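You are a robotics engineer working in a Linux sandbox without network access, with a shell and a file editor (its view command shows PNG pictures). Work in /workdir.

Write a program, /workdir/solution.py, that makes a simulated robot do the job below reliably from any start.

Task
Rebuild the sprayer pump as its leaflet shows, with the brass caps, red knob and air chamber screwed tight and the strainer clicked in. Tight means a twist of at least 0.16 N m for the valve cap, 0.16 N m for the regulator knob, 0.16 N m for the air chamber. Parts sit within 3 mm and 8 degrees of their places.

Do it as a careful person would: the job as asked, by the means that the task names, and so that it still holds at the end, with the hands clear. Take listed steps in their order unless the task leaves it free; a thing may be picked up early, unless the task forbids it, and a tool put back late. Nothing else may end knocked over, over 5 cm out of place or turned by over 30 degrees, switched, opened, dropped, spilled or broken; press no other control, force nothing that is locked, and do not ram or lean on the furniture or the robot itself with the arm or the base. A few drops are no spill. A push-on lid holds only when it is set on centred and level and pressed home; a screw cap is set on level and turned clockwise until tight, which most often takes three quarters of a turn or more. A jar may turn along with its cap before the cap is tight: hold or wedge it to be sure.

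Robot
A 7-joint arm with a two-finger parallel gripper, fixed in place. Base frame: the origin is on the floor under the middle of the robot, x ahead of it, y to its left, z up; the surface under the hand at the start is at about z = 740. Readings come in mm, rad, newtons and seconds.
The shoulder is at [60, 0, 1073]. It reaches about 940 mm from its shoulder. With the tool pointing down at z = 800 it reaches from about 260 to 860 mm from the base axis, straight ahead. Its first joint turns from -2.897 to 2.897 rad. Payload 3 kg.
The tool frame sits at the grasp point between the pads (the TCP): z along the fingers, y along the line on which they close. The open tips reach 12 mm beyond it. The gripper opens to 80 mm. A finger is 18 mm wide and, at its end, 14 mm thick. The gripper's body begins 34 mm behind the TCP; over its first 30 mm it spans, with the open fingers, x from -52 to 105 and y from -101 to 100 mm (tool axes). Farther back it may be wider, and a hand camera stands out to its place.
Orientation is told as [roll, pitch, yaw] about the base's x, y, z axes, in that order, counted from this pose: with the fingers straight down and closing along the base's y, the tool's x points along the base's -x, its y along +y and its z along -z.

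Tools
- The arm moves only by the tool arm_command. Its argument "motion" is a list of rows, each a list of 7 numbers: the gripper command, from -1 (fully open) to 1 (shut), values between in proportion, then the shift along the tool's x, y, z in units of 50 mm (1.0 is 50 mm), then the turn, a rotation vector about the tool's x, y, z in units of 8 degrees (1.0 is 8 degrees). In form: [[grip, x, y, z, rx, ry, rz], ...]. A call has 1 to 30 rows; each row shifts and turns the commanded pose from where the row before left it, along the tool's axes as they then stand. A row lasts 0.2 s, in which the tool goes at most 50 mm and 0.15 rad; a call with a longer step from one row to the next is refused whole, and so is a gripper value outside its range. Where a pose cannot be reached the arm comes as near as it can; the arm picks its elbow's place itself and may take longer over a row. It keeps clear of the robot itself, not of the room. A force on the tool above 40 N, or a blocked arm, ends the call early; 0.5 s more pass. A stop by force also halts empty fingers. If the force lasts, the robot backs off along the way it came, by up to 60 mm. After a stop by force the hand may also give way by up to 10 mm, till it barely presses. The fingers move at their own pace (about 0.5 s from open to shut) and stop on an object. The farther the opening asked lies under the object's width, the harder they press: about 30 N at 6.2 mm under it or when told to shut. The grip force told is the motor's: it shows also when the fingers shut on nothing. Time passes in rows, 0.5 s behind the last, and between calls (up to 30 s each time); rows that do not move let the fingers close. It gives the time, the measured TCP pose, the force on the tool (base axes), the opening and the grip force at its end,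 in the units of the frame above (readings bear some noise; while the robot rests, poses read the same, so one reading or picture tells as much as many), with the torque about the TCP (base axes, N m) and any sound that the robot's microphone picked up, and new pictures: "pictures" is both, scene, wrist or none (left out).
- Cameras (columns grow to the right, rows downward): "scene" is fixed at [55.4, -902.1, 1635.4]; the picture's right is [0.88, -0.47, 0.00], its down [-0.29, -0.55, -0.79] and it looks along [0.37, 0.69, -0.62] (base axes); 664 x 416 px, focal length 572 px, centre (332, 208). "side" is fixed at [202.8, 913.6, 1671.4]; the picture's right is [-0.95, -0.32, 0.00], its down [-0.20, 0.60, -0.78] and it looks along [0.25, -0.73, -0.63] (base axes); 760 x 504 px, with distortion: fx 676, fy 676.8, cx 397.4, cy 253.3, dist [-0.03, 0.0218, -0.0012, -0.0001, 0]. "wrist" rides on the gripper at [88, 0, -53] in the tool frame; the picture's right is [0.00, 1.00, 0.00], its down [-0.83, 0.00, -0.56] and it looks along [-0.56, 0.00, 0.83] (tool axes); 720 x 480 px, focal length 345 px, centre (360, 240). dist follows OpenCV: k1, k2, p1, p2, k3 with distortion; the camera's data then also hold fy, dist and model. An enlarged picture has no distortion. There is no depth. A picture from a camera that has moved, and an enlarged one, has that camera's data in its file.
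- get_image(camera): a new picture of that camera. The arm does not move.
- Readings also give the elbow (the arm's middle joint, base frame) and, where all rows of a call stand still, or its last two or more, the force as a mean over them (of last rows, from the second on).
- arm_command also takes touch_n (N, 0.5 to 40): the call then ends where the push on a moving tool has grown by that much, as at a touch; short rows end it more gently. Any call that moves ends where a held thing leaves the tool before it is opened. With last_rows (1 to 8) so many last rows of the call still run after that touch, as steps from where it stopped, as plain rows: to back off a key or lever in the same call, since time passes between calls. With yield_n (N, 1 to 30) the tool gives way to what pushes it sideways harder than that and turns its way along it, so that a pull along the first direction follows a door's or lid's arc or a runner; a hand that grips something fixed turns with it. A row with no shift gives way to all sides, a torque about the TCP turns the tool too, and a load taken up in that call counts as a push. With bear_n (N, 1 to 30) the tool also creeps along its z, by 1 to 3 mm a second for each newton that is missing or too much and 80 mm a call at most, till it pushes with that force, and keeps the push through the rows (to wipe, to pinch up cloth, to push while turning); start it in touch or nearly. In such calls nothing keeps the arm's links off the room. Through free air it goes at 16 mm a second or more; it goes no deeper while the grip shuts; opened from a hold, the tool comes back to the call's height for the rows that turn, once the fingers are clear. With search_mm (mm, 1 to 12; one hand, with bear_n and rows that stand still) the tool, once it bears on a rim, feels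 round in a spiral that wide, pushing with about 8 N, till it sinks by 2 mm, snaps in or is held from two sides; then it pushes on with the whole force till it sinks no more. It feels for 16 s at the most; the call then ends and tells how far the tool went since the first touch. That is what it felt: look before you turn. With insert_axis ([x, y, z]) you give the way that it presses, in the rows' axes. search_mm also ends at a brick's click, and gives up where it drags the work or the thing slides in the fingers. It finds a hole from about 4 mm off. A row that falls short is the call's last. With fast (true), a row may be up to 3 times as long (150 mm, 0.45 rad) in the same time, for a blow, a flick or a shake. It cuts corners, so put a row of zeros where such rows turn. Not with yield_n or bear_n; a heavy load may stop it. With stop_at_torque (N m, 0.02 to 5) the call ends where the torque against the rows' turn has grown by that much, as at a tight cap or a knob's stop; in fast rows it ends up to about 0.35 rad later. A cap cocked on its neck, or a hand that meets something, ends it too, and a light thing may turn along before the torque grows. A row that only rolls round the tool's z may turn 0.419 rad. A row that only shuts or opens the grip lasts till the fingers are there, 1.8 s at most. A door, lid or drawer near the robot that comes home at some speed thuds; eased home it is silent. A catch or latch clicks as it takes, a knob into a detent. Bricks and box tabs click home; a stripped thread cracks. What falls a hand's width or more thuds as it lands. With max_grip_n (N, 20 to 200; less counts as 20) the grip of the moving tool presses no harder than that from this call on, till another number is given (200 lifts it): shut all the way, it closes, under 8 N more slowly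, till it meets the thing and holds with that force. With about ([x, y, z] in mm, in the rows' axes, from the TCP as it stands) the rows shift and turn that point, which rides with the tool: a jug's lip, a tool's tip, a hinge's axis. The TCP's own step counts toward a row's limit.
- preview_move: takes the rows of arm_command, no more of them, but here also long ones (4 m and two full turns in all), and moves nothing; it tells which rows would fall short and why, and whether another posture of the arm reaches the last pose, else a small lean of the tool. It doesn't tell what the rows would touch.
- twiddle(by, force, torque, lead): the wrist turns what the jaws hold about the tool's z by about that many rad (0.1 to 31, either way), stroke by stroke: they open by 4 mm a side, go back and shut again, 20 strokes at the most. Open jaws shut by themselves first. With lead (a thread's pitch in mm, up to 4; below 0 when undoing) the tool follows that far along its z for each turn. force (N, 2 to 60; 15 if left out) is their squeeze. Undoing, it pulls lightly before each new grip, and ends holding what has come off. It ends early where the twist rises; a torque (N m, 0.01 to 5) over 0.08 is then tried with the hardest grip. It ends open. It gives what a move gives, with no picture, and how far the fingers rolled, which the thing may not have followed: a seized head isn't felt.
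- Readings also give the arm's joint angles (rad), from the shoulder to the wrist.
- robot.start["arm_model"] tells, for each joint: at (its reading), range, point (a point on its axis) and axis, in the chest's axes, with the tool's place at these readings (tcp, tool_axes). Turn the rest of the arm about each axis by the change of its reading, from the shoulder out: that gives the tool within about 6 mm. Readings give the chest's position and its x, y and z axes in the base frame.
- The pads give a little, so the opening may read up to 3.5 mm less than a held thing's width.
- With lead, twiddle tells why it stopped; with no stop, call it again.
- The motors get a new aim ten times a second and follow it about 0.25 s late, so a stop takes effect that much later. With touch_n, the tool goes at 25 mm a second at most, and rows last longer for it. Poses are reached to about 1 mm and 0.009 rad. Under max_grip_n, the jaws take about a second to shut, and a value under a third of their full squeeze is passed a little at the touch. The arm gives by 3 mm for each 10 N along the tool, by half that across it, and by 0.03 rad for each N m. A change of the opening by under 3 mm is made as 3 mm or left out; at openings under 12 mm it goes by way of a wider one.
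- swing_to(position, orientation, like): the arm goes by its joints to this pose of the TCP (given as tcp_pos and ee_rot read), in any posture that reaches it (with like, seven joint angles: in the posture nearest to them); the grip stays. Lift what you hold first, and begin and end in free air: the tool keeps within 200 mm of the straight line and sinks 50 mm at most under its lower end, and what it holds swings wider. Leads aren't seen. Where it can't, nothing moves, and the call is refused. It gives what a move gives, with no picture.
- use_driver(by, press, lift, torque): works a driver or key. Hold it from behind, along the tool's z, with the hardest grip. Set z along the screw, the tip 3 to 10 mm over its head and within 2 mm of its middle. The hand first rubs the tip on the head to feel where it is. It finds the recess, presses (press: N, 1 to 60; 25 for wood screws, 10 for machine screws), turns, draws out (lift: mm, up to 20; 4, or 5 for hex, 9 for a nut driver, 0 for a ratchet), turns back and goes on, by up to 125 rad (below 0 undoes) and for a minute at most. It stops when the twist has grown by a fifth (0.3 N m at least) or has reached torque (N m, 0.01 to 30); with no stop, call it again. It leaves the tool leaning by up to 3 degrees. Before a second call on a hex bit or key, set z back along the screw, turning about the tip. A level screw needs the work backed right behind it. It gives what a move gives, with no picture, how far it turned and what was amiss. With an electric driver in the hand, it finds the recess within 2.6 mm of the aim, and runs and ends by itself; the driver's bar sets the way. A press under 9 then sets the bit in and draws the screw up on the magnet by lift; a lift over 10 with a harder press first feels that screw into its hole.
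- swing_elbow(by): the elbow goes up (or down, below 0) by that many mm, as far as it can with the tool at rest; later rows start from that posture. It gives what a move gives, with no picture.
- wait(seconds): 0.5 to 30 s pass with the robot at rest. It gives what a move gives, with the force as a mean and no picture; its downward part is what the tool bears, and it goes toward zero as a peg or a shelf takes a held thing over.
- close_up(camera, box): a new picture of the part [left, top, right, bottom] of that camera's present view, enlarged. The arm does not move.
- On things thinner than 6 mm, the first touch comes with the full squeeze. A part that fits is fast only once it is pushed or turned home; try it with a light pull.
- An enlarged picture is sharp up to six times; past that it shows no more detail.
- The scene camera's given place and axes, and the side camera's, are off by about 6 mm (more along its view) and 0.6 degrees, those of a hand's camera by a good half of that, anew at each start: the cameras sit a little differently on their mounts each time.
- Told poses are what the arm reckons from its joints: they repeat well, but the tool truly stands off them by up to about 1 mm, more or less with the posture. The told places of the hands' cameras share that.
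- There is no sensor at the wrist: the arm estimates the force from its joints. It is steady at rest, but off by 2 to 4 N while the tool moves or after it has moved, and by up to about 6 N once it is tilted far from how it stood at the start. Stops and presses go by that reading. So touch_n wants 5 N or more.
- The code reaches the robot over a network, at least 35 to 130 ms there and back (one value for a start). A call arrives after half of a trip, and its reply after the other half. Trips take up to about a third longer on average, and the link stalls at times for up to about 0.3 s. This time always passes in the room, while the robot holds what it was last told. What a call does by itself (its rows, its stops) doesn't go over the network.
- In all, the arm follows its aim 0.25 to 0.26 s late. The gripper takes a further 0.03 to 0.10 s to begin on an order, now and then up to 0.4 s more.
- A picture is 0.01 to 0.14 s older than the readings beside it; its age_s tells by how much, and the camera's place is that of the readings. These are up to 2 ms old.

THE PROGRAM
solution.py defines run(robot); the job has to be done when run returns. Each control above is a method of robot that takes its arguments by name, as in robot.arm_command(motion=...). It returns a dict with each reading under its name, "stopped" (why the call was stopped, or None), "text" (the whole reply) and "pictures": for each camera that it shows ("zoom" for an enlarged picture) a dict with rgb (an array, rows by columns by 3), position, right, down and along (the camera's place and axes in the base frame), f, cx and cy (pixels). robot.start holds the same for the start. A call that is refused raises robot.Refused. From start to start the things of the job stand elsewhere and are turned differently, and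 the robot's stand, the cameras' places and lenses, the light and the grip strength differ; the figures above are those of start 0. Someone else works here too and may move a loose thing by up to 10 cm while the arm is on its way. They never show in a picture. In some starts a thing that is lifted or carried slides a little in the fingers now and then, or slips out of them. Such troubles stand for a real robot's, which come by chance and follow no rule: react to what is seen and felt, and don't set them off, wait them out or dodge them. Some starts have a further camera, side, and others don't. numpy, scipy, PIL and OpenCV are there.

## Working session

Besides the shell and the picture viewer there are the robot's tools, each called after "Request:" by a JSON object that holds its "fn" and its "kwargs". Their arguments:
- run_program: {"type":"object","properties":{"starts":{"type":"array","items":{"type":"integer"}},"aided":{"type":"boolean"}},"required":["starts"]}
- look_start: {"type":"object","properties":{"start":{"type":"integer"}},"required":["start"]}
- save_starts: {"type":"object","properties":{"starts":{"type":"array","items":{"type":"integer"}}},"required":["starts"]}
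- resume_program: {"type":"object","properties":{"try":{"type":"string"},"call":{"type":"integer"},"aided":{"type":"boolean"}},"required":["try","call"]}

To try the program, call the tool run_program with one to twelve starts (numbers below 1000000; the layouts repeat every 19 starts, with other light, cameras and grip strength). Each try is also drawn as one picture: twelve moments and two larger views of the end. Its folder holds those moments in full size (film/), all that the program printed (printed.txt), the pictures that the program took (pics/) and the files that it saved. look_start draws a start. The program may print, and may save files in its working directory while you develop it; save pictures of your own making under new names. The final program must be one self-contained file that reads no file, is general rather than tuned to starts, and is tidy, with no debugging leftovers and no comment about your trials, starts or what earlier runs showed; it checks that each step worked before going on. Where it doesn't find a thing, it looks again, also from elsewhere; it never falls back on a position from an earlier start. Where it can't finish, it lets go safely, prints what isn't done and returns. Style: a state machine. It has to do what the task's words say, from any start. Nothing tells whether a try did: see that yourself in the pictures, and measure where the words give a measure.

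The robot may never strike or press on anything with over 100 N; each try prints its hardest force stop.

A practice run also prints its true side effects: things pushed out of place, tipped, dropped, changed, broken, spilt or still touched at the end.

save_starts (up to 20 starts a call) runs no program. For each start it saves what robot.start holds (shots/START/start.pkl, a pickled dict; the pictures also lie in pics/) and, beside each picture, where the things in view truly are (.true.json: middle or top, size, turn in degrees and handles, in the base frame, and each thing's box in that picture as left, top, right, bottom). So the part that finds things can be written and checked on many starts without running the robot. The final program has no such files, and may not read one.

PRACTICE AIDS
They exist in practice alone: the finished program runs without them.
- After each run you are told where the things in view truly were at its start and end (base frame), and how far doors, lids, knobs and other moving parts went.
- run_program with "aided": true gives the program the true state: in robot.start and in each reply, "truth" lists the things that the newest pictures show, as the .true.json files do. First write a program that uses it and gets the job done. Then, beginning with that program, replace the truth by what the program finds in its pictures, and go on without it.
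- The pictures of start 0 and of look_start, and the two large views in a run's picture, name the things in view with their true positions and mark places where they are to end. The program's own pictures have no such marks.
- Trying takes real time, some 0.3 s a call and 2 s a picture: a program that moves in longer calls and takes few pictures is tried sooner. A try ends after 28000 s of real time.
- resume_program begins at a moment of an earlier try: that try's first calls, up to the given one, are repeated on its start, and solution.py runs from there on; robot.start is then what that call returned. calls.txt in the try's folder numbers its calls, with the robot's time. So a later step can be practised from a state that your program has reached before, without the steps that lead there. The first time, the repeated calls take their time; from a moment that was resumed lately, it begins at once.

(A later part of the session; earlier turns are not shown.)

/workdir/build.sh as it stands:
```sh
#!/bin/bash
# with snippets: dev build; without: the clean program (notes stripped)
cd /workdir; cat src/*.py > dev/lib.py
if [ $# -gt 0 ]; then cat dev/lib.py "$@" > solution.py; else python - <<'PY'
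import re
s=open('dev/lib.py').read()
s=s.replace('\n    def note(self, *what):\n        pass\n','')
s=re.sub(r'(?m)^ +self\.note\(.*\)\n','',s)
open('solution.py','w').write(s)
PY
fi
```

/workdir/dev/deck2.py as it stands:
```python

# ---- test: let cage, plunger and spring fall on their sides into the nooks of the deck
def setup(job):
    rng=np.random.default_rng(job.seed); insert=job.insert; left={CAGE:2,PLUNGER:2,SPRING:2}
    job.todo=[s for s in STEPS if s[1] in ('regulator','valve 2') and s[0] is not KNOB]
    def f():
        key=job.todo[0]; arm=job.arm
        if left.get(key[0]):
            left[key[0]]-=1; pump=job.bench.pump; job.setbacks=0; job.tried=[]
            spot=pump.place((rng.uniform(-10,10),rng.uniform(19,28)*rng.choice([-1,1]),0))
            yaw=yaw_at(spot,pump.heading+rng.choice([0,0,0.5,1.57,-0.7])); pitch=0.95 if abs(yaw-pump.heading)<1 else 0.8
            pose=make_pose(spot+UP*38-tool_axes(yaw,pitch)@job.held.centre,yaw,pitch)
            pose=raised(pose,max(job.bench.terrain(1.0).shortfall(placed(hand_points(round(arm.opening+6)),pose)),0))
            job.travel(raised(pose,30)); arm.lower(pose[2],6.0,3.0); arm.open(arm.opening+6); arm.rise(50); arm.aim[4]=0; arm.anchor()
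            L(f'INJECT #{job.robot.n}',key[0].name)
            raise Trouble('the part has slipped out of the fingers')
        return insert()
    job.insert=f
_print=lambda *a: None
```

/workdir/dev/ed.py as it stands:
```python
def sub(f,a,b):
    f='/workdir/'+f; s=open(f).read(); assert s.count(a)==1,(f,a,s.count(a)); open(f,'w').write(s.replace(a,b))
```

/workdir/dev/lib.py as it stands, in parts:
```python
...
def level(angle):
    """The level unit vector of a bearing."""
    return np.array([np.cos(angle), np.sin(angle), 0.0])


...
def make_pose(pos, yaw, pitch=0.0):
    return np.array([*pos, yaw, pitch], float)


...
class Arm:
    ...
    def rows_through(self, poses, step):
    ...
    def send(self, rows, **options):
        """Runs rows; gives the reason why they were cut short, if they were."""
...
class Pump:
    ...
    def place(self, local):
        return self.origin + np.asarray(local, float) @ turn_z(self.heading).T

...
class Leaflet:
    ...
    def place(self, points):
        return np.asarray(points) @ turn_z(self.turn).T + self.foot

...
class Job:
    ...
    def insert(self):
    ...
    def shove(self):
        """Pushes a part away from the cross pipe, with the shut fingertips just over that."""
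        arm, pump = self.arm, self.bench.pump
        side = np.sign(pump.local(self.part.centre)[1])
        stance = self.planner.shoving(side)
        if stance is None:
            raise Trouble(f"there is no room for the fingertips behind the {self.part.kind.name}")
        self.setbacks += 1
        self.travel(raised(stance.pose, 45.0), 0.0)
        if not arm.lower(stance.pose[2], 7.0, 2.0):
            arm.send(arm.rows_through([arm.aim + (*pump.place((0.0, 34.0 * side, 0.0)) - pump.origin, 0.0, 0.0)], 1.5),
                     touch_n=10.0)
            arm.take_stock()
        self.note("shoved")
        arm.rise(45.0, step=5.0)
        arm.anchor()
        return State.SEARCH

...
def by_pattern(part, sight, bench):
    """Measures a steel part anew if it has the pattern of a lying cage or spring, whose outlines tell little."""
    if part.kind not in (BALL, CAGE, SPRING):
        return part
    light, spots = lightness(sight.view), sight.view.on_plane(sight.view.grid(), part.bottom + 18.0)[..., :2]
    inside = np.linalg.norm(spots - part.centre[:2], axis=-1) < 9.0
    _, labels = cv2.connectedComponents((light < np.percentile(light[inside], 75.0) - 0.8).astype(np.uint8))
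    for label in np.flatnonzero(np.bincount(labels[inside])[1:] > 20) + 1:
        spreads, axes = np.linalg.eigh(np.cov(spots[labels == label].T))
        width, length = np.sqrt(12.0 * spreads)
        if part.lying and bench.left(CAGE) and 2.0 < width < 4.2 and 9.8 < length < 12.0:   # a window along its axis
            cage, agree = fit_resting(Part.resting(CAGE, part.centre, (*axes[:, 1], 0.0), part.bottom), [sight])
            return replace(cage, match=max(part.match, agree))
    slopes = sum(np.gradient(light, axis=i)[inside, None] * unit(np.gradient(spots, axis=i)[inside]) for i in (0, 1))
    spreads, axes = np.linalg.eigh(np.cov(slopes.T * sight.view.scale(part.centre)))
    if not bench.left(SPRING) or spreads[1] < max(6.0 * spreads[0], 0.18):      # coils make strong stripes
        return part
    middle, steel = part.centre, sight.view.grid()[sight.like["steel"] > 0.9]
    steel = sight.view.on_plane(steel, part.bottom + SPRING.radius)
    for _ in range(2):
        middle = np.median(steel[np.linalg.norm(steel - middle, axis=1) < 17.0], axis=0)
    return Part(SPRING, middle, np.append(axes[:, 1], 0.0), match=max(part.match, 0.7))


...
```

```bash
cd /workdir && python - <<'E'
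import sys; sys.path.insert(0,'dev')
from ed import sub
sub('src/70_job.py','max(6.0 * spreads[0], 0.18)','max(9.0 * spreads[0], 0.18)')
sub('src/70_job.py','''            arm.send(arm.rows_through([arm.aim + (*pump.place((0.0, 34.0 * side, 0.0)) - pump.origin, 0.0, 0.0)], 1.5),
                     touch_n=10.0)
''','''            end = make_pose(arm.aim[:3] + 34.0 * level(pump.heading + side * np.pi / 2), *arm.aim[3:])
            arm.send(arm.rows_through([end], 1.5), touch_n=10.0)
''')
E
grep -n "def make_pose" -A3 src/*.py; grep -n "def place" -A3 src/40_pump.py; ./build.sh dev/log.py dev/deck2.py; awk 'length>120' dev/lib.py; cat src/10_core.py src/20_arm.py
```

```text
src/10_core.py:81:def make_pose(pos, yaw, pitch=0.0):
src/10_core.py-82-    return np.array([*pos, yaw, pitch], float)
src/10_core.py-83-
src/10_core.py-84-
17:    def place(self, local):
18-        return self.origin + np.asarray(local, float) @ turn_z(self.heading).T
19-
20-    def local(self, point):
"""Rebuilds the sprayer pump from its loose parts, in the order of its leaflet.

Lengths are in mm, angles in rad. The tool is always held with its closing axis level, so that
its orientation is a yaw about the vertical and a pitch about that axis (above 0: camera side up).
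"""
from dataclasses import dataclass, field, replace
from enum import Enum, auto
from functools import cached_property, lru_cache
from itertools import islice, product

import cv2
import numpy as np
from scipy.ndimage import gaussian_filter1d, map_coordinates
from scipy.optimize import least_squares
from scipy.spatial import cKDTree
from scipy.spatial.transform import Rotation

# ------------------------------------------------------------------------------------ geometry

UP = np.array([0.0, 0.0, 1.0])
TABLE_Z = 740.0
SHOULDER_X = 60.0
YAW_MIDDLE = 0.78                       # the middle of the last joint's range, counted from the arm's bearing
CAMERA_AT = np.array([88.0, 0.0, -53.0])
CAMERA_AXES = np.array([[0.0, -0.827, -0.562], [1.0, 0.0, 0.0], [0.0, -0.562, 0.827]])
TIP = 12.0                              # how far the fingertips reach beyond the TCP


def unit(v):
    return v / np.linalg.norm(v, axis=-1, keepdims=True)


def wrap(angle):
    return (angle + np.pi) % (2 * np.pi) - np.pi


def level(angle):
    """The level unit vector of a bearing."""
    return np.array([np.cos(angle), np.sin(angle), 0.0])


def turn_z(angle):
    c, s = np.cos(angle), np.sin(angle)
    return np.array([[c, -s, 0.0], [s, c, 0.0], [0.0, 0.0, 1.0]])


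def tool_axes(yaw, pitch=0.0):
    c, s = np.cos(pitch), np.sin(pitch)
    return turn_z(yaw) @ np.array([[-c, 0.0, -s], [0.0, 1.0, 0.0], [s, 0.0, -c]])


def bearing(point):
    return np.arctan2(point[1], point[0] - SHOULDER_X)


def at_height(point, z):
    return np.array([point[0], point[1], z], float)


def apart(a, b):
    """The level distance of two points."""
    return float(np.hypot(a[0] - b[0], a[1] - b[1]))


def circle(count):
    angles = np.arange(count) * 2 * np.pi / count
    return np.column_stack([np.cos(angles), np.sin(angles), np.zeros(count)])


def corners(low, high):
    return np.array([(x, y, z) for x in (low[0], high[0]) for y in (low[1], high[1]) for z in (low[2], high[2])], float)


def lattice(low, high, spacing):
    """Points all over the surface of a box."""
    ticks = [np.linspace(a, b, int(np.ceil((b - a) / spacing)) + 1) for a, b in zip(low, high)]
    points = np.stack(np.meshgrid(*ticks), axis=-1).reshape(-1, 3)
    return points[np.any((points == low) | (points == high), axis=1)]


def make_pose(pos, yaw, pitch=0.0):
    return np.array([*pos, yaw, pitch], float)


def raised(pose, by):
    return pose + (0.0, 0.0, by, 0.0, 0.0)


def camera_pose(eye, yaw, pitch=0.0):
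    """The pose that puts the hand camera at eye."""
    return make_pose(eye - tool_axes(yaw, pitch) @ CAMERA_AT, yaw, pitch)


class Trouble(Exception):
    """A step did not go as planned."""


# ------------------------------------------------------------------------------------- the arm

# Balls that fill the forearm: the share of the way from wrist to elbow, and how far they stand out to its left.
FOREARM = ((0.0, -12.0), (0.0, 35.0), (0.0, 75.0), (0.15, 0.0), (0.15, 65.0), (0.3, 50.0), (0.45, 20.0), (0.6, 0.0),
           (0.8, 0.0))
BOWL = np.vstack([circle(int(26 * np.cos(angle))) * np.cos(angle) - UP * np.sin(angle)
                  for angle in np.arange(0.0, 1.5, 0.24)])      # the lower half of a unit ball


class Kinematics:
    """Works out postures from the arm's model, with the elbow up."""

    def __init__(self, start):
        model, chest = start["arm_model"], np.array(start["chest position"], float)
        axes = np.array(start["chest axes"], float)
        self.at, self.limits = np.array(model["at"]), np.array(model["range"]) + (0.06, -0.06)
        self.limits[2:5] = (-1.0, 1.0), (0.62, self.limits[3, 1]), (-1.4, 1.4)  # elbow up and bent, wrist not flipped
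        self.points, self.axes = chest + np.array(model["point"]) @ axes, np.array(model["axis"]) @ axes
        self.tcp, self.tool = chest + np.array(model["tcp"]) @ axes, (np.array(model["tool_axes"]) @ axes).T

    def forward(self, joints):
        """The joints' points and axes, the TCP and the tool's axes."""
        turns = Rotation.from_rotvec(self.axes * (joints - self.at)[:, None]).as_matrix()
        turn, shift, points, axes = np.eye(3), np.zeros(3), [], []
        for point, axis, own in zip(self.points, self.axes, turns):
            points.append(turn @ point + shift)
            axes.append(turn @ axis)
            turn = turn @ own
            shift = points[-1] - turn @ point
        return np.array(points), np.array(axes), turn @ self.tcp + shift, turn @ self.tool

    def out_of_range(self, pose):
        """A quick test for poses beyond the stretched arm, or so near that the folded one could not rise from them."""
        along = tool_axes(*pose[3:])[:, 2]
        span = pose[:3] - 207.0 * along - self.points[0]
        return (np.hypot(span @ along, np.linalg.norm(np.cross(span, along)) - 88.0) > 716.5
                or np.hypot(*span[:2]) + 88.0 * along[2] < 235.0)

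    def solve(self, pose, joints=None):
        """The joint angles for a pose, starting from given ones; None if it is out of reach."""
        if joints is None:
            nearer = pose[:3] - 0.25 * apart(pose, self.points[0]) * level(bearing(pose)) + UP * 60.0
            level_tool = make_pose(nearer, pose[3])
            joints = np.array([bearing(pose), 0.3, 0.0, 2.0, 0.0, 0.85, bearing(pose) - pose[3]])
            for share in (0.0, 0.5):
                joints = self.approach(level_tool + share * (pose - level_tool), joints, 5)[0]
        joints, reached = self.approach(pose, joints, 30)
        return joints if reached else None

    def reaches_past(self, pose, by):
        """Whether a pose is within reach with some millimetres to spare."""
        return self.solve(pose + (*level(bearing(pose)) * by, 0.0, 0.0)) is not None

    def rises_from(self, pose):
        """Whether the tool can go straight up from a pose, as far as it must to travel."""
        return all(self.solve(raised(pose, by)) is not None for by in (45.0, 90.0))

    def approach(self, pose, joints, rounds):
        goal = tool_axes(*pose[3:])
        for _ in range(rounds):
            points, axes, tcp, tool = self.forward(joints)
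            miss = np.r_[(pose[:3] - tcp) / 300.0, Rotation.from_matrix(goal @ tool.T).as_rotvec()]
            if np.linalg.norm(miss) < 0.002:
                return joints, True
            at_limit = np.min(abs(joints[:, None] - self.limits), axis=1) < 1e-6
            ease = np.where(at_limit, 0.2, 1.0) * (1, 1, 0.3, 1, 1, 1, 1)
            slopes = np.hstack([np.cross(axes, tcp - points) / 300.0, axes]).T * ease
            step = slopes.T @ np.linalg.solve(slopes @ slopes.T + 1e-4 * np.eye(6), miss) * ease
            joints = np.clip(joints + step / max(1.0, abs(step).max() / 0.35), *self.limits.T)
        return joints, False

    def links(self, joints):
        """Points on the underside of the forearm and the wrist."""
        points, axes, _, _ = self.forward(joints)
        elbow, wrist, head = points[3], points[5], points[6] - axes[6] * ((points[6] - points[5]) @ axes[6])
        middles = [(wrist + (elbow - wrist) * share + axes[5] * aside, 60.0) for share, aside in FOREARM]
        middles += [(head + axes[6] * along, 52.0) for along in (-15.0, 30.0, 70.0)]
        return np.vstack([middle + radius * BOWL for middle, radius in middles])


class Arm:
    """Absolute moves on top of the robot's relative rows.

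    aim is the commanded pose, width the commanded opening and span the width of a firmly held part.
    """

    def __init__(self, robot):
        self.robot, self.heard = robot, ""
        self.read(robot.start)
        self.take_stock()
        self.width, self.span = self.opening, None

    def read(self, reply):
        self.reply = reply
        self.pos = np.array(reply["tcp_pos"], float)
        self.axes = Rotation.from_euler("xyz", reply["ee_rot"]).as_matrix() @ tool_axes(0.0)
        self.joints = np.array(reply["joint angles"], float)
        self.opening = reply["opening"]
        self.force = np.array(reply.get("mean force", reply["wrist_force"]), float)
        self.heard += str(reply.get("heard", ""))
        return reply

    def take_stock(self):
        """Takes the measured pose for the commanded one, after a call that ended who knows where."""
        near = bearing(self.pos) - self.joints[6]
        yaw = near + wrap(np.arctan2(-self.axes[0, 1], self.axes[1, 1]) - near)
        self.aim = make_pose(self.pos, yaw, np.arctan2(self.axes[2, 0], -self.axes[2, 2]))

    def anchor(self, joints=None):
        """Sets the robot's commanded pose to the one counted here, in a given posture. Only in free air."""
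        joints = self.joints if joints is None else joints
        self.read(self.robot.swing_to(position=self.aim[:3].tolist(), like=joints.tolist(),
                                      orientation=[0.0, float(self.aim[4]), float(wrap(self.aim[3]))]))

    def row(self, shift=(0.0, 0.0, 0.0), turn=(0.0, 0.0, 0.0)):
        grip = np.clip(1.0 - self.width / 40.0, -1.0, 1.0)
        return [float(v) for v in (grip, *np.divide(shift, 50.0), *np.divide(turn, np.radians(8.0)))]

    def rows_through(self, poses, step):
        rows, last = [], self.aim
        for pose in poses:
            change = pose - last
            count = int(np.ceil(max(np.linalg.norm(change[:3]) / step, np.hypot(*change[3:]) / 0.14, 1e-6)))
            for i in range(count):
                a, b = last + change * i / count, last + change * (i + 1) / count
                axes = tool_axes(*a[3:])
                turn = Rotation.from_matrix(axes.T @ tool_axes(*b[3:])).as_rotvec()
                rows.append(self.row(axes.T @ (b - a)[:3], turn))
            last = pose
        return rows

    def send(self, rows, **options):
        """Runs rows; gives the reason why they were cut short, if they were."""
        for i in range(0, len(rows), 30):
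            stopped = self.read(self.robot.arm_command(motion=rows[i:i + 30], **options))["stopped"]
            if self.span is not None and not self.holding():
                raise Trouble("the part has slipped out of the fingers")
            if "out of reach" in self.reply["text"]:
                raise Trouble("the arm fell short of its goal")
            if stopped:
                return stopped
        return None

    def follow(self, *poses, step=45.0, rest=0):
        """Goes through free air by way of poses, then rests for some rows."""
        stopped = self.send(self.rows_through(poses, step) + [self.row()] * rest)
        self.aim = poses[-1].copy()
        if stopped:
            raise Trouble(stopped)

    def rise(self, by, step=10.0, rest=0):
        self.follow(raised(self.aim, by), step=step, rest=rest)

    def lower(self, z, touch, step):
        """Goes straight down till the TCP is at a height; tells whether a touch of so many newtons came first."""
        goal = raised(self.aim, z - self.pos[2])
        touched = self.send(self.rows_through([goal], step), touch_n=touch) is not None
        self.aim = raised(goal, self.pos[2] - goal[2]) if touched else goal
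        return touched

    def push(self, by, rest):
        """Presses on downward by some millimetres, unless a jolt cuts that short."""
        goal = raised(self.aim, -by)
        jolted = self.send(self.rows_through([goal], by + 1.0) + [self.row()] * rest)
        self.aim = raised(goal, self.pos[2] - goal[2]) if jolted else goal

    def land(self, z, touch=9.0):
        """Goes slowly down to a height, or onto what lies in the way; gives the height reached."""
        self.push(1.5 if self.lower(z, touch, 1.5) else 0.0, rest=1)
        return self.pos[2]

    def ease_off(self):
        """Stops pressing down."""
        if self.aim[2] < self.pos[2] - 0.5:
            self.rise(self.pos[2] - self.aim[2], step=3.0)

    def settle(self, pos, within=0.3):
        """Nudges the tool, against the joints' friction, till it stands at pos."""
        for _ in range(4):
            miss = pos - self.pos
            if np.linalg.norm(miss * (1.0, 1.0, 0.5)) < within:
                break
            self.follow(self.aim + (*miss * 0.8, 0.0, 0.0), rest=1)

    def feel_for_hole(self, push, radius):
        """Bears down and feels round for the way in."""
        self.send([self.row()] * 3, bear_n=push, search_mm=radius)
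        self.take_stock()

    def twiddle(self, **how):
        """Turns what stands between the fingers; gives the reason why it stopped, if it did."""
        stopped = self.read(self.robot.twiddle(**how))["stopped"]
        self.take_stock()
        self.width = self.opening
        return stopped

    def roll_to(self, angle):
        """Turns the hand about its own axis till the last joint stands at an angle."""
        turn = angle - self.joints[6]
        count = int(abs(turn) / 0.3) + 1
        stopped = self.send([self.row(turn=(0.0, 0.0, turn / count))] * count + [self.row()])
        self.take_stock()
        if stopped:
            raise Trouble(stopped)

    def feel_twist(self, least):
        """Grips hard and turns clockwise by small steps; tells whether the thing bears that twist."""
        self.width = 0.0
        self.send([self.row()] * 3)
        idle, twist = self.reply["ft_torque"][2], 0.0
        for _ in range(6):
            stopped = self.send([self.row(turn=(0.0, 0.0, 0.01)), self.row(), self.row()])
            twist = self.reply["ft_torque"][2] - idle
            if stopped or twist >= least:
                break
        self.take_stock()
        return twist >= least

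    def open(self, width):
        self.width, self.span = min(width, 80.0), None
        self.send([self.row()])

    def let_go(self, width):
        """Opens the fingers round a thing that is fixed; tells whether they came off it cleanly.

        A pad that sticks to it draws the hand aside. It is peeled off with a pull and a small clockwise turn.
        """
        for peels in range(4):
            pos, opening, aim = self.pos, self.opening, self.aim
            self.open(width)
            if apart(self.pos, pos) < 2.0:
                return not peels
            away = 7.0 * np.sign(width - opening) * unit(at_height(pos - self.pos, 0.0))
            self.open(width + 10.0)
            self.follow(*(aim + (*away, turn, 0.0) for turn in (0.0, -0.1, -0.2)), rest=1)
            self.follow(aim, rest=1)
        return False

    def close(self, span):
        """Shuts the fingers firmly on a thing of that width; tells whether they hold such a thing."""
        self.width = span - 7.0
        self.send([self.row()] * 2)
        self.span = span if span - 4.0 < self.opening < span + 2.0 else None
        return self.span is not None

    def seize(self):
        """Shuts the fingers slowly on a thing of any width; tells whether it comes along under a light pull."""
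        self.width = 0.0
        jolted = self.send([self.row()] * 4, max_grip_n=20.0)
        self.width = self.opening if jolted else 0.0
        self.send([self.row()], max_grip_n=200.0)
        self.take_stock()
        self.span = 6.0 if self.opening > 3.0 and not jolted else None
        return self.span is not None and not self.lower(self.pos[2] + 20.0, 14.0, 3.0)

    def holding(self):
        return self.span is not None and self.opening > self.span - 4.0
```

Request:
{"fn": "run_program", "kwargs": {"starts": [104,105,108], "aided": true}}

```text
start 104: the program ran to its end; ended at 1162 s after 698 calls; force stops 0; side effects: none; picture: runs/069_start104/film.png
truly, at the start (base frame, mm): valve seat middle [517.0, 47.0, 744.0], turned 36.0 degrees; valve ball middle [600.0, 219.0, 748.0], turned -32.0 degrees; valve seat middle [777.0, 178.0, 744.0], turned -72.0 degrees; valve ball middle [688.0, 200.0, 748.0], turned 124.0 degrees; valve seat middle [700.0, 185.0, 744.0], turned 165.0 degrees; valve ball middle [562.0, -101.0, 748.0], turned 1.0 degrees; valve seat middle [482.0, -120.0, 744.0], turned -73.0 degrees; valve ball middle [764.0, -12.0, 748.0], turned -3.0 degrees; valve cage middle [637.0, 281.0, 751.0], turned -172.0 degrees; valve cage middle [566.0, 50.0, 751.0], turned 14.0 degrees; valve cage middle [736.0, 113.0, 751.0], turned -85.0 degrees; regulator plunger middle [563.0, -34.0, 754.0], turned -175.0 degrees; regulator spring middle [711.0, 240.0, 751.0], turned -6.0 degrees; sealing ring middle [680.0, -285.0, 757.0], turned -90.0 degrees; valve cap middle [767.0, -191.0, 751.0], turned 101.0 degrees; valve cap middle [583.0, -276.0, 751.0], turned 117.0 degrees
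truly, at the end (base frame, mm): valve seat middle [517.0, 47.0, 744.0], turned 36.0 degrees; valve ball middle [600.0, 219.0, 748.0], turned -32.0 degrees; valve seat middle [630.0, -110.0, 766.0], turned -77.0 degrees; valve ball middle [688.0, 200.0, 748.0], turned 124.0 degrees; valve seat middle [700.0, 185.0, 744.0], turned 165.0 degrees; valve ball middle [630.0, -110.0, 776.0], turned 18.0 degrees; valve seat middle [698.0, -38.0, 766.0], turned -78.0 degrees; valve ball middle [698.0, -38.0, 776.0], turned -74.0 degrees; valve cage middle [630.0, -109.0, 782.0], turned -179.0 degrees; valve cage middle [552.0, -93.0, 751.0], turned 86.0 degrees; valve cage middle [574.0, 63.0, 751.0], turned -128.0 degrees; regulator plunger middle [698.0, -37.0, 798.0], turned 22.0 degrees; regulator spring middle [698.0, -37.0, 805.0], turned 69.0 degrees; sealing ring middle [680.0, -285.0, 757.0], turned -90.0 degrees; valve cap middle [630.0, -110.0, 786.0], turned 107.0 degrees; valve cap middle [583.0, -276.0, 751.0], turned 117.0 degrees

start 105: the program ran to its end; ended at 1140 s after 689 calls; force stops 0; side effects: none; picture: runs/069_start105/film.png
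truly, at the start (base frame, mm): valve seat middle [576.0, -104.0, 744.0], turned 134.0 degrees; valve ball middle [602.0, 264.0, 748.0], turned 155.0 degrees; valve seat middle [775.0, 399.0, 744.0], turned 8.0 degrees; valve ball middle [725.0, 399.0, 748.0], turned 130.0 degrees; valve seat middle [746.0, 29.0, 744.0], turned 107.0 degrees; valve ball middle [447.0, 100.0, 748.0], turned 162.0 degrees; valve seat middle [419.0, 221.0, 744.0], turned -169.0 degrees; valve ball middle [496.0, 229.0, 748.0], turned 174.0 degrees; valve cage middle [542.0, 361.0, 751.0], turned -151.0 degrees; valve cage middle [528.0, 167.0, 751.0], turned -71.0 degrees; valve cage middle [432.0, 296.0, 751.0], turned -74.0 degrees; regulator plunger middle [731.0, 315.0, 754.0], turned -87.0 degrees; regulator spring middle [489.0, 102.0, 751.0], turned 85.0 degrees; sealing ring middle [680.0, -135.0, 757.0], turned -90.0 degrees; valve cap middle [565.0, 54.0, 751.0], turned 172.0 degrees; valve cap middle [494.0, -70.0, 751.0], turned 98.0 degrees
truly, at the end (base frame, mm): valve seat middle [698.0, 112.0, 766.0], turned 154.0 degrees; valve ball middle [602.0, 264.0, 748.0], turned 155.0 degrees; valve seat middle [775.0, 399.0, 744.0], turned 8.0 degrees; valve ball middle [698.0, 113.0, 776.0], turned 150.0 degrees; valve seat middle [746.0, 29.0, 744.0], turned 107.0 degrees; valve ball middle [447.0, 100.0, 748.0], turned 162.0 degrees; valve seat middle [630.0, 40.0, 766.0], turned -174.0 degrees; valve ball middle [630.0, 40.0, 776.0], turned -152.0 degrees; valve cage middle [631.0, 40.0, 782.0], turned -154.0 degrees; valve cage middle [481.0, 204.0, 751.0], turned 54.0 degrees; valve cage middle [403.0, 310.0, 751.0], turned -70.0 degrees; regulator plunger middle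 [699.0, 112.0, 798.0], turned 75.0 degrees; regulator spring middle [699.0, 112.0, 805.0], turned -89.0 degrees; sealing ring middle [680.0, -135.0, 757.0], turned -90.0 degrees; valve cap middle [630.0, 40.0, 786.0], turned 167.0 degrees; valve cap middle [494.0, -70.0, 751.0], turned 98.0 degrees

start 108: the program ran to its end; ended at 864 s after 528 calls; force stops 0; side effects: none; picture: runs/069_start108/film.png
truly, at the start (base frame, mm): valve seat middle [537.0, -218.0, 744.0], turned -120.0 degrees; valve ball middle [777.0, -370.0, 748.0], turned 141.0 degrees; valve seat middle [394.0, -409.0, 744.0], turned -113.0 degrees; valve ball middle [583.0, -127.0, 748.0], turned 42.0 degrees; valve seat middle [687.0, -368.0, 744.0], turned -95.0 degrees; valve ball middle [619.0, -490.0, 748.0], turned -168.0 degrees; valve seat middle [343.0, -248.0, 744.0], turned -180.0 degrees; valve ball middle [591.0, -387.0, 748.0], turned 104.0 degrees; valve cage middle [469.0, -610.0, 751.0], turned 104.0 degrees; valve cage middle [702.0, -153.0, 751.0], turned 167.0 degrees; valve cage middle [651.0, -449.0, 751.0], turned -7.0 degrees; regulator plunger middle [574.0, -503.0, 754.0], turned 128.0 degrees; regulator spring middle [715.0, -418.0, 751.0], turned 127.0 degrees; sealing ring middle [350.0, -612.0, 757.0], turned -135.0 degrees; valve cap middle [331.0, -357.0, 751.0], turned -178.0 degrees; valve cap middle [263.0, -490.0, 751.0], turned -95.0 degrees
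truly, at the end (base frame, mm): valve seat middle [537.0, -218.0, 744.0], turned -120.0 degrees; valve ball middle [777.0, -370.0, 748.0], turned 141.0 degrees; valve seat middle [394.0, -409.0, 744.0], turned -113.0 degrees; valve ball middle [438.0, -453.0, 776.0], turned 31.0 degrees; valve seat middle [438.0, -453.0, 766.0], turned -108.0 degrees; valve ball middle [537.0, -450.0, 776.0], turned -146.0 degrees; valve seat middle [537.0, -450.0, 766.0], turned 172.0 degrees; valve ball middle [591.0, -387.0, 748.0], turned 104.0 degrees; valve cage middle [469.0, -610.0, 751.0], turned 104.0 degrees; valve cage middle [470.0, -173.0, 751.0], turned 163.0 degrees; valve cage middle [439.0, -452.0, 782.0], turned -20.0 degrees; regulator plunger middle [537.0, -449.0, 798.0], turned 118.0 degrees; regulator spring middle [537.0, -448.0, 805.0], turned 28.0 degrees; sealing ring middle [350.0, -612.0, 757.0], turned -135.0 degrees; valve cap middle [438.0, -453.0, 786.0], turned -175.0 degrees; valve cap middle [263.0, -490.0, 751.0], turned -95.0 degrees
```

```bash
cd /workdir; for s in 104 105 108; do echo == $s; grep -E '!!|INJECT|LEAN|STAND|LAY|shoved' runs/069_start$s/log.txt | cut -c1-130; done; ./build.sh; awk 'length>120' solution.py; python -m pyflakes solution.py 2>&1 | head; grep -n "note" solution.py; cp solution.py dev/solution_070.py; rm -rf dev/src_070; cp -r src dev/src_070
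```

```text
== 104
INJECT #176 valve cage
!! 176 insert: the part has slipped out of the fingers
290s #197 cage shoved z782.9 o0.0 F[0.0,-2.0,1.0]
INJECT #250 valve cage
!! 250 insert: the part has slipped out of the fingers
!! 260 the valve cage is not at its port
438s #278 cage shoved z783.1 o0.0 F[1.0,-2.0,0.0]
!! 410 the regulator plunger seems to have been moved
!! 414 the regulator plunger is not where it was
INJECT #435 regulator plunger
!! 435 insert: the part has slipped out of the fingers
INJECT #488 regulator plunger
!! 488 insert: the part has slipped out of the fingers
INJECT #577 regulator spring
!! 577 insert: the part has slipped out of the fingers
1060s #620 spring pre STAND at[564.0,-14.0,750.0] m0.70 y-1.5 p-0.4 fit[0.4,-1.2] 0.81 sh1.00 co0.81 truth[0.1,-1.0,0.4]
!! 651 insert: there is no free way
1160s #696 spring LEAN 2.6 [-0.3,1.0] truth3 ([0.1,0.9,0.4],3)
== 105
!! 71 the valve seat seems to have been moved
!! 75 the valve seat is not where it was
!! 180 insert: the part has slipped out of the fingers
!! 200 insert: there is no free way
!! 318 insert: there is no free way
INJECT #346 regulator plunger
!! 346 insert: the part has slipped out of the fingers
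679s #411 plunger pre STAND at[553.0,40.0,749.0] m0.77 y-0.1 p-0.4 fit[0.5,0.1] 0.86 sh0.92 co0.99 truth[0.3,0.6,0.2]
!! 427 the regulator plunger is not where it was
INJECT #474 regulator spring
!! 474 insert: the part has slipped out of the fingers
!! 496 the fingers hold no regulator spring
856s #514 spring shoved z782.9 o0.0 F[-1.0,1.0,-1.0]
!! 570 the regulator spring is not where it was
1012s #598 spring pre STAND at[558.0,-1.0,750.0] m0.70 y0.2 p-0.4 fit[0.4,-0.1] 0.63 sh0.88 co0.73 truth[-0.3,-0.7,0.2]
!! 627 insert: there is no free way
1118s #672 spring LEAN 4.9 [0.8,-0.6] truth3 ([1.4,-1.1,0.2],177)
1138s #687 spring LEAN 0.7 [0.9,-0.4] truth2 ([1.4,-0.1,0.2],178)
== 108
!! 171 insert: there is no free way
!! 189 the valve cage seems to have been moved
!! 193 the valve cage is not where it was
!! 207 insert: there is no free way
!! 326 insert: there is no free way
!! 351 insert: there is no free way
!! 409 insert: there is no free way
INJECT #434 regulator spring
!! 434 insert: the part has slipped out of the fingers
795s #477 spring pre STAND at[346.0,-439.0,751.0] m0.70 y1.5 p-0.3 fit[1.2,0.6] 0.60 sh1.00 co0.67 truth[0.2,-0.4,-0.6]
861s #526 spring LEAN 4.3 [0.4,0.9] truth3 ([-0.1,1.4,-0.6],3)
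python3.13: No module named pyflakes
```

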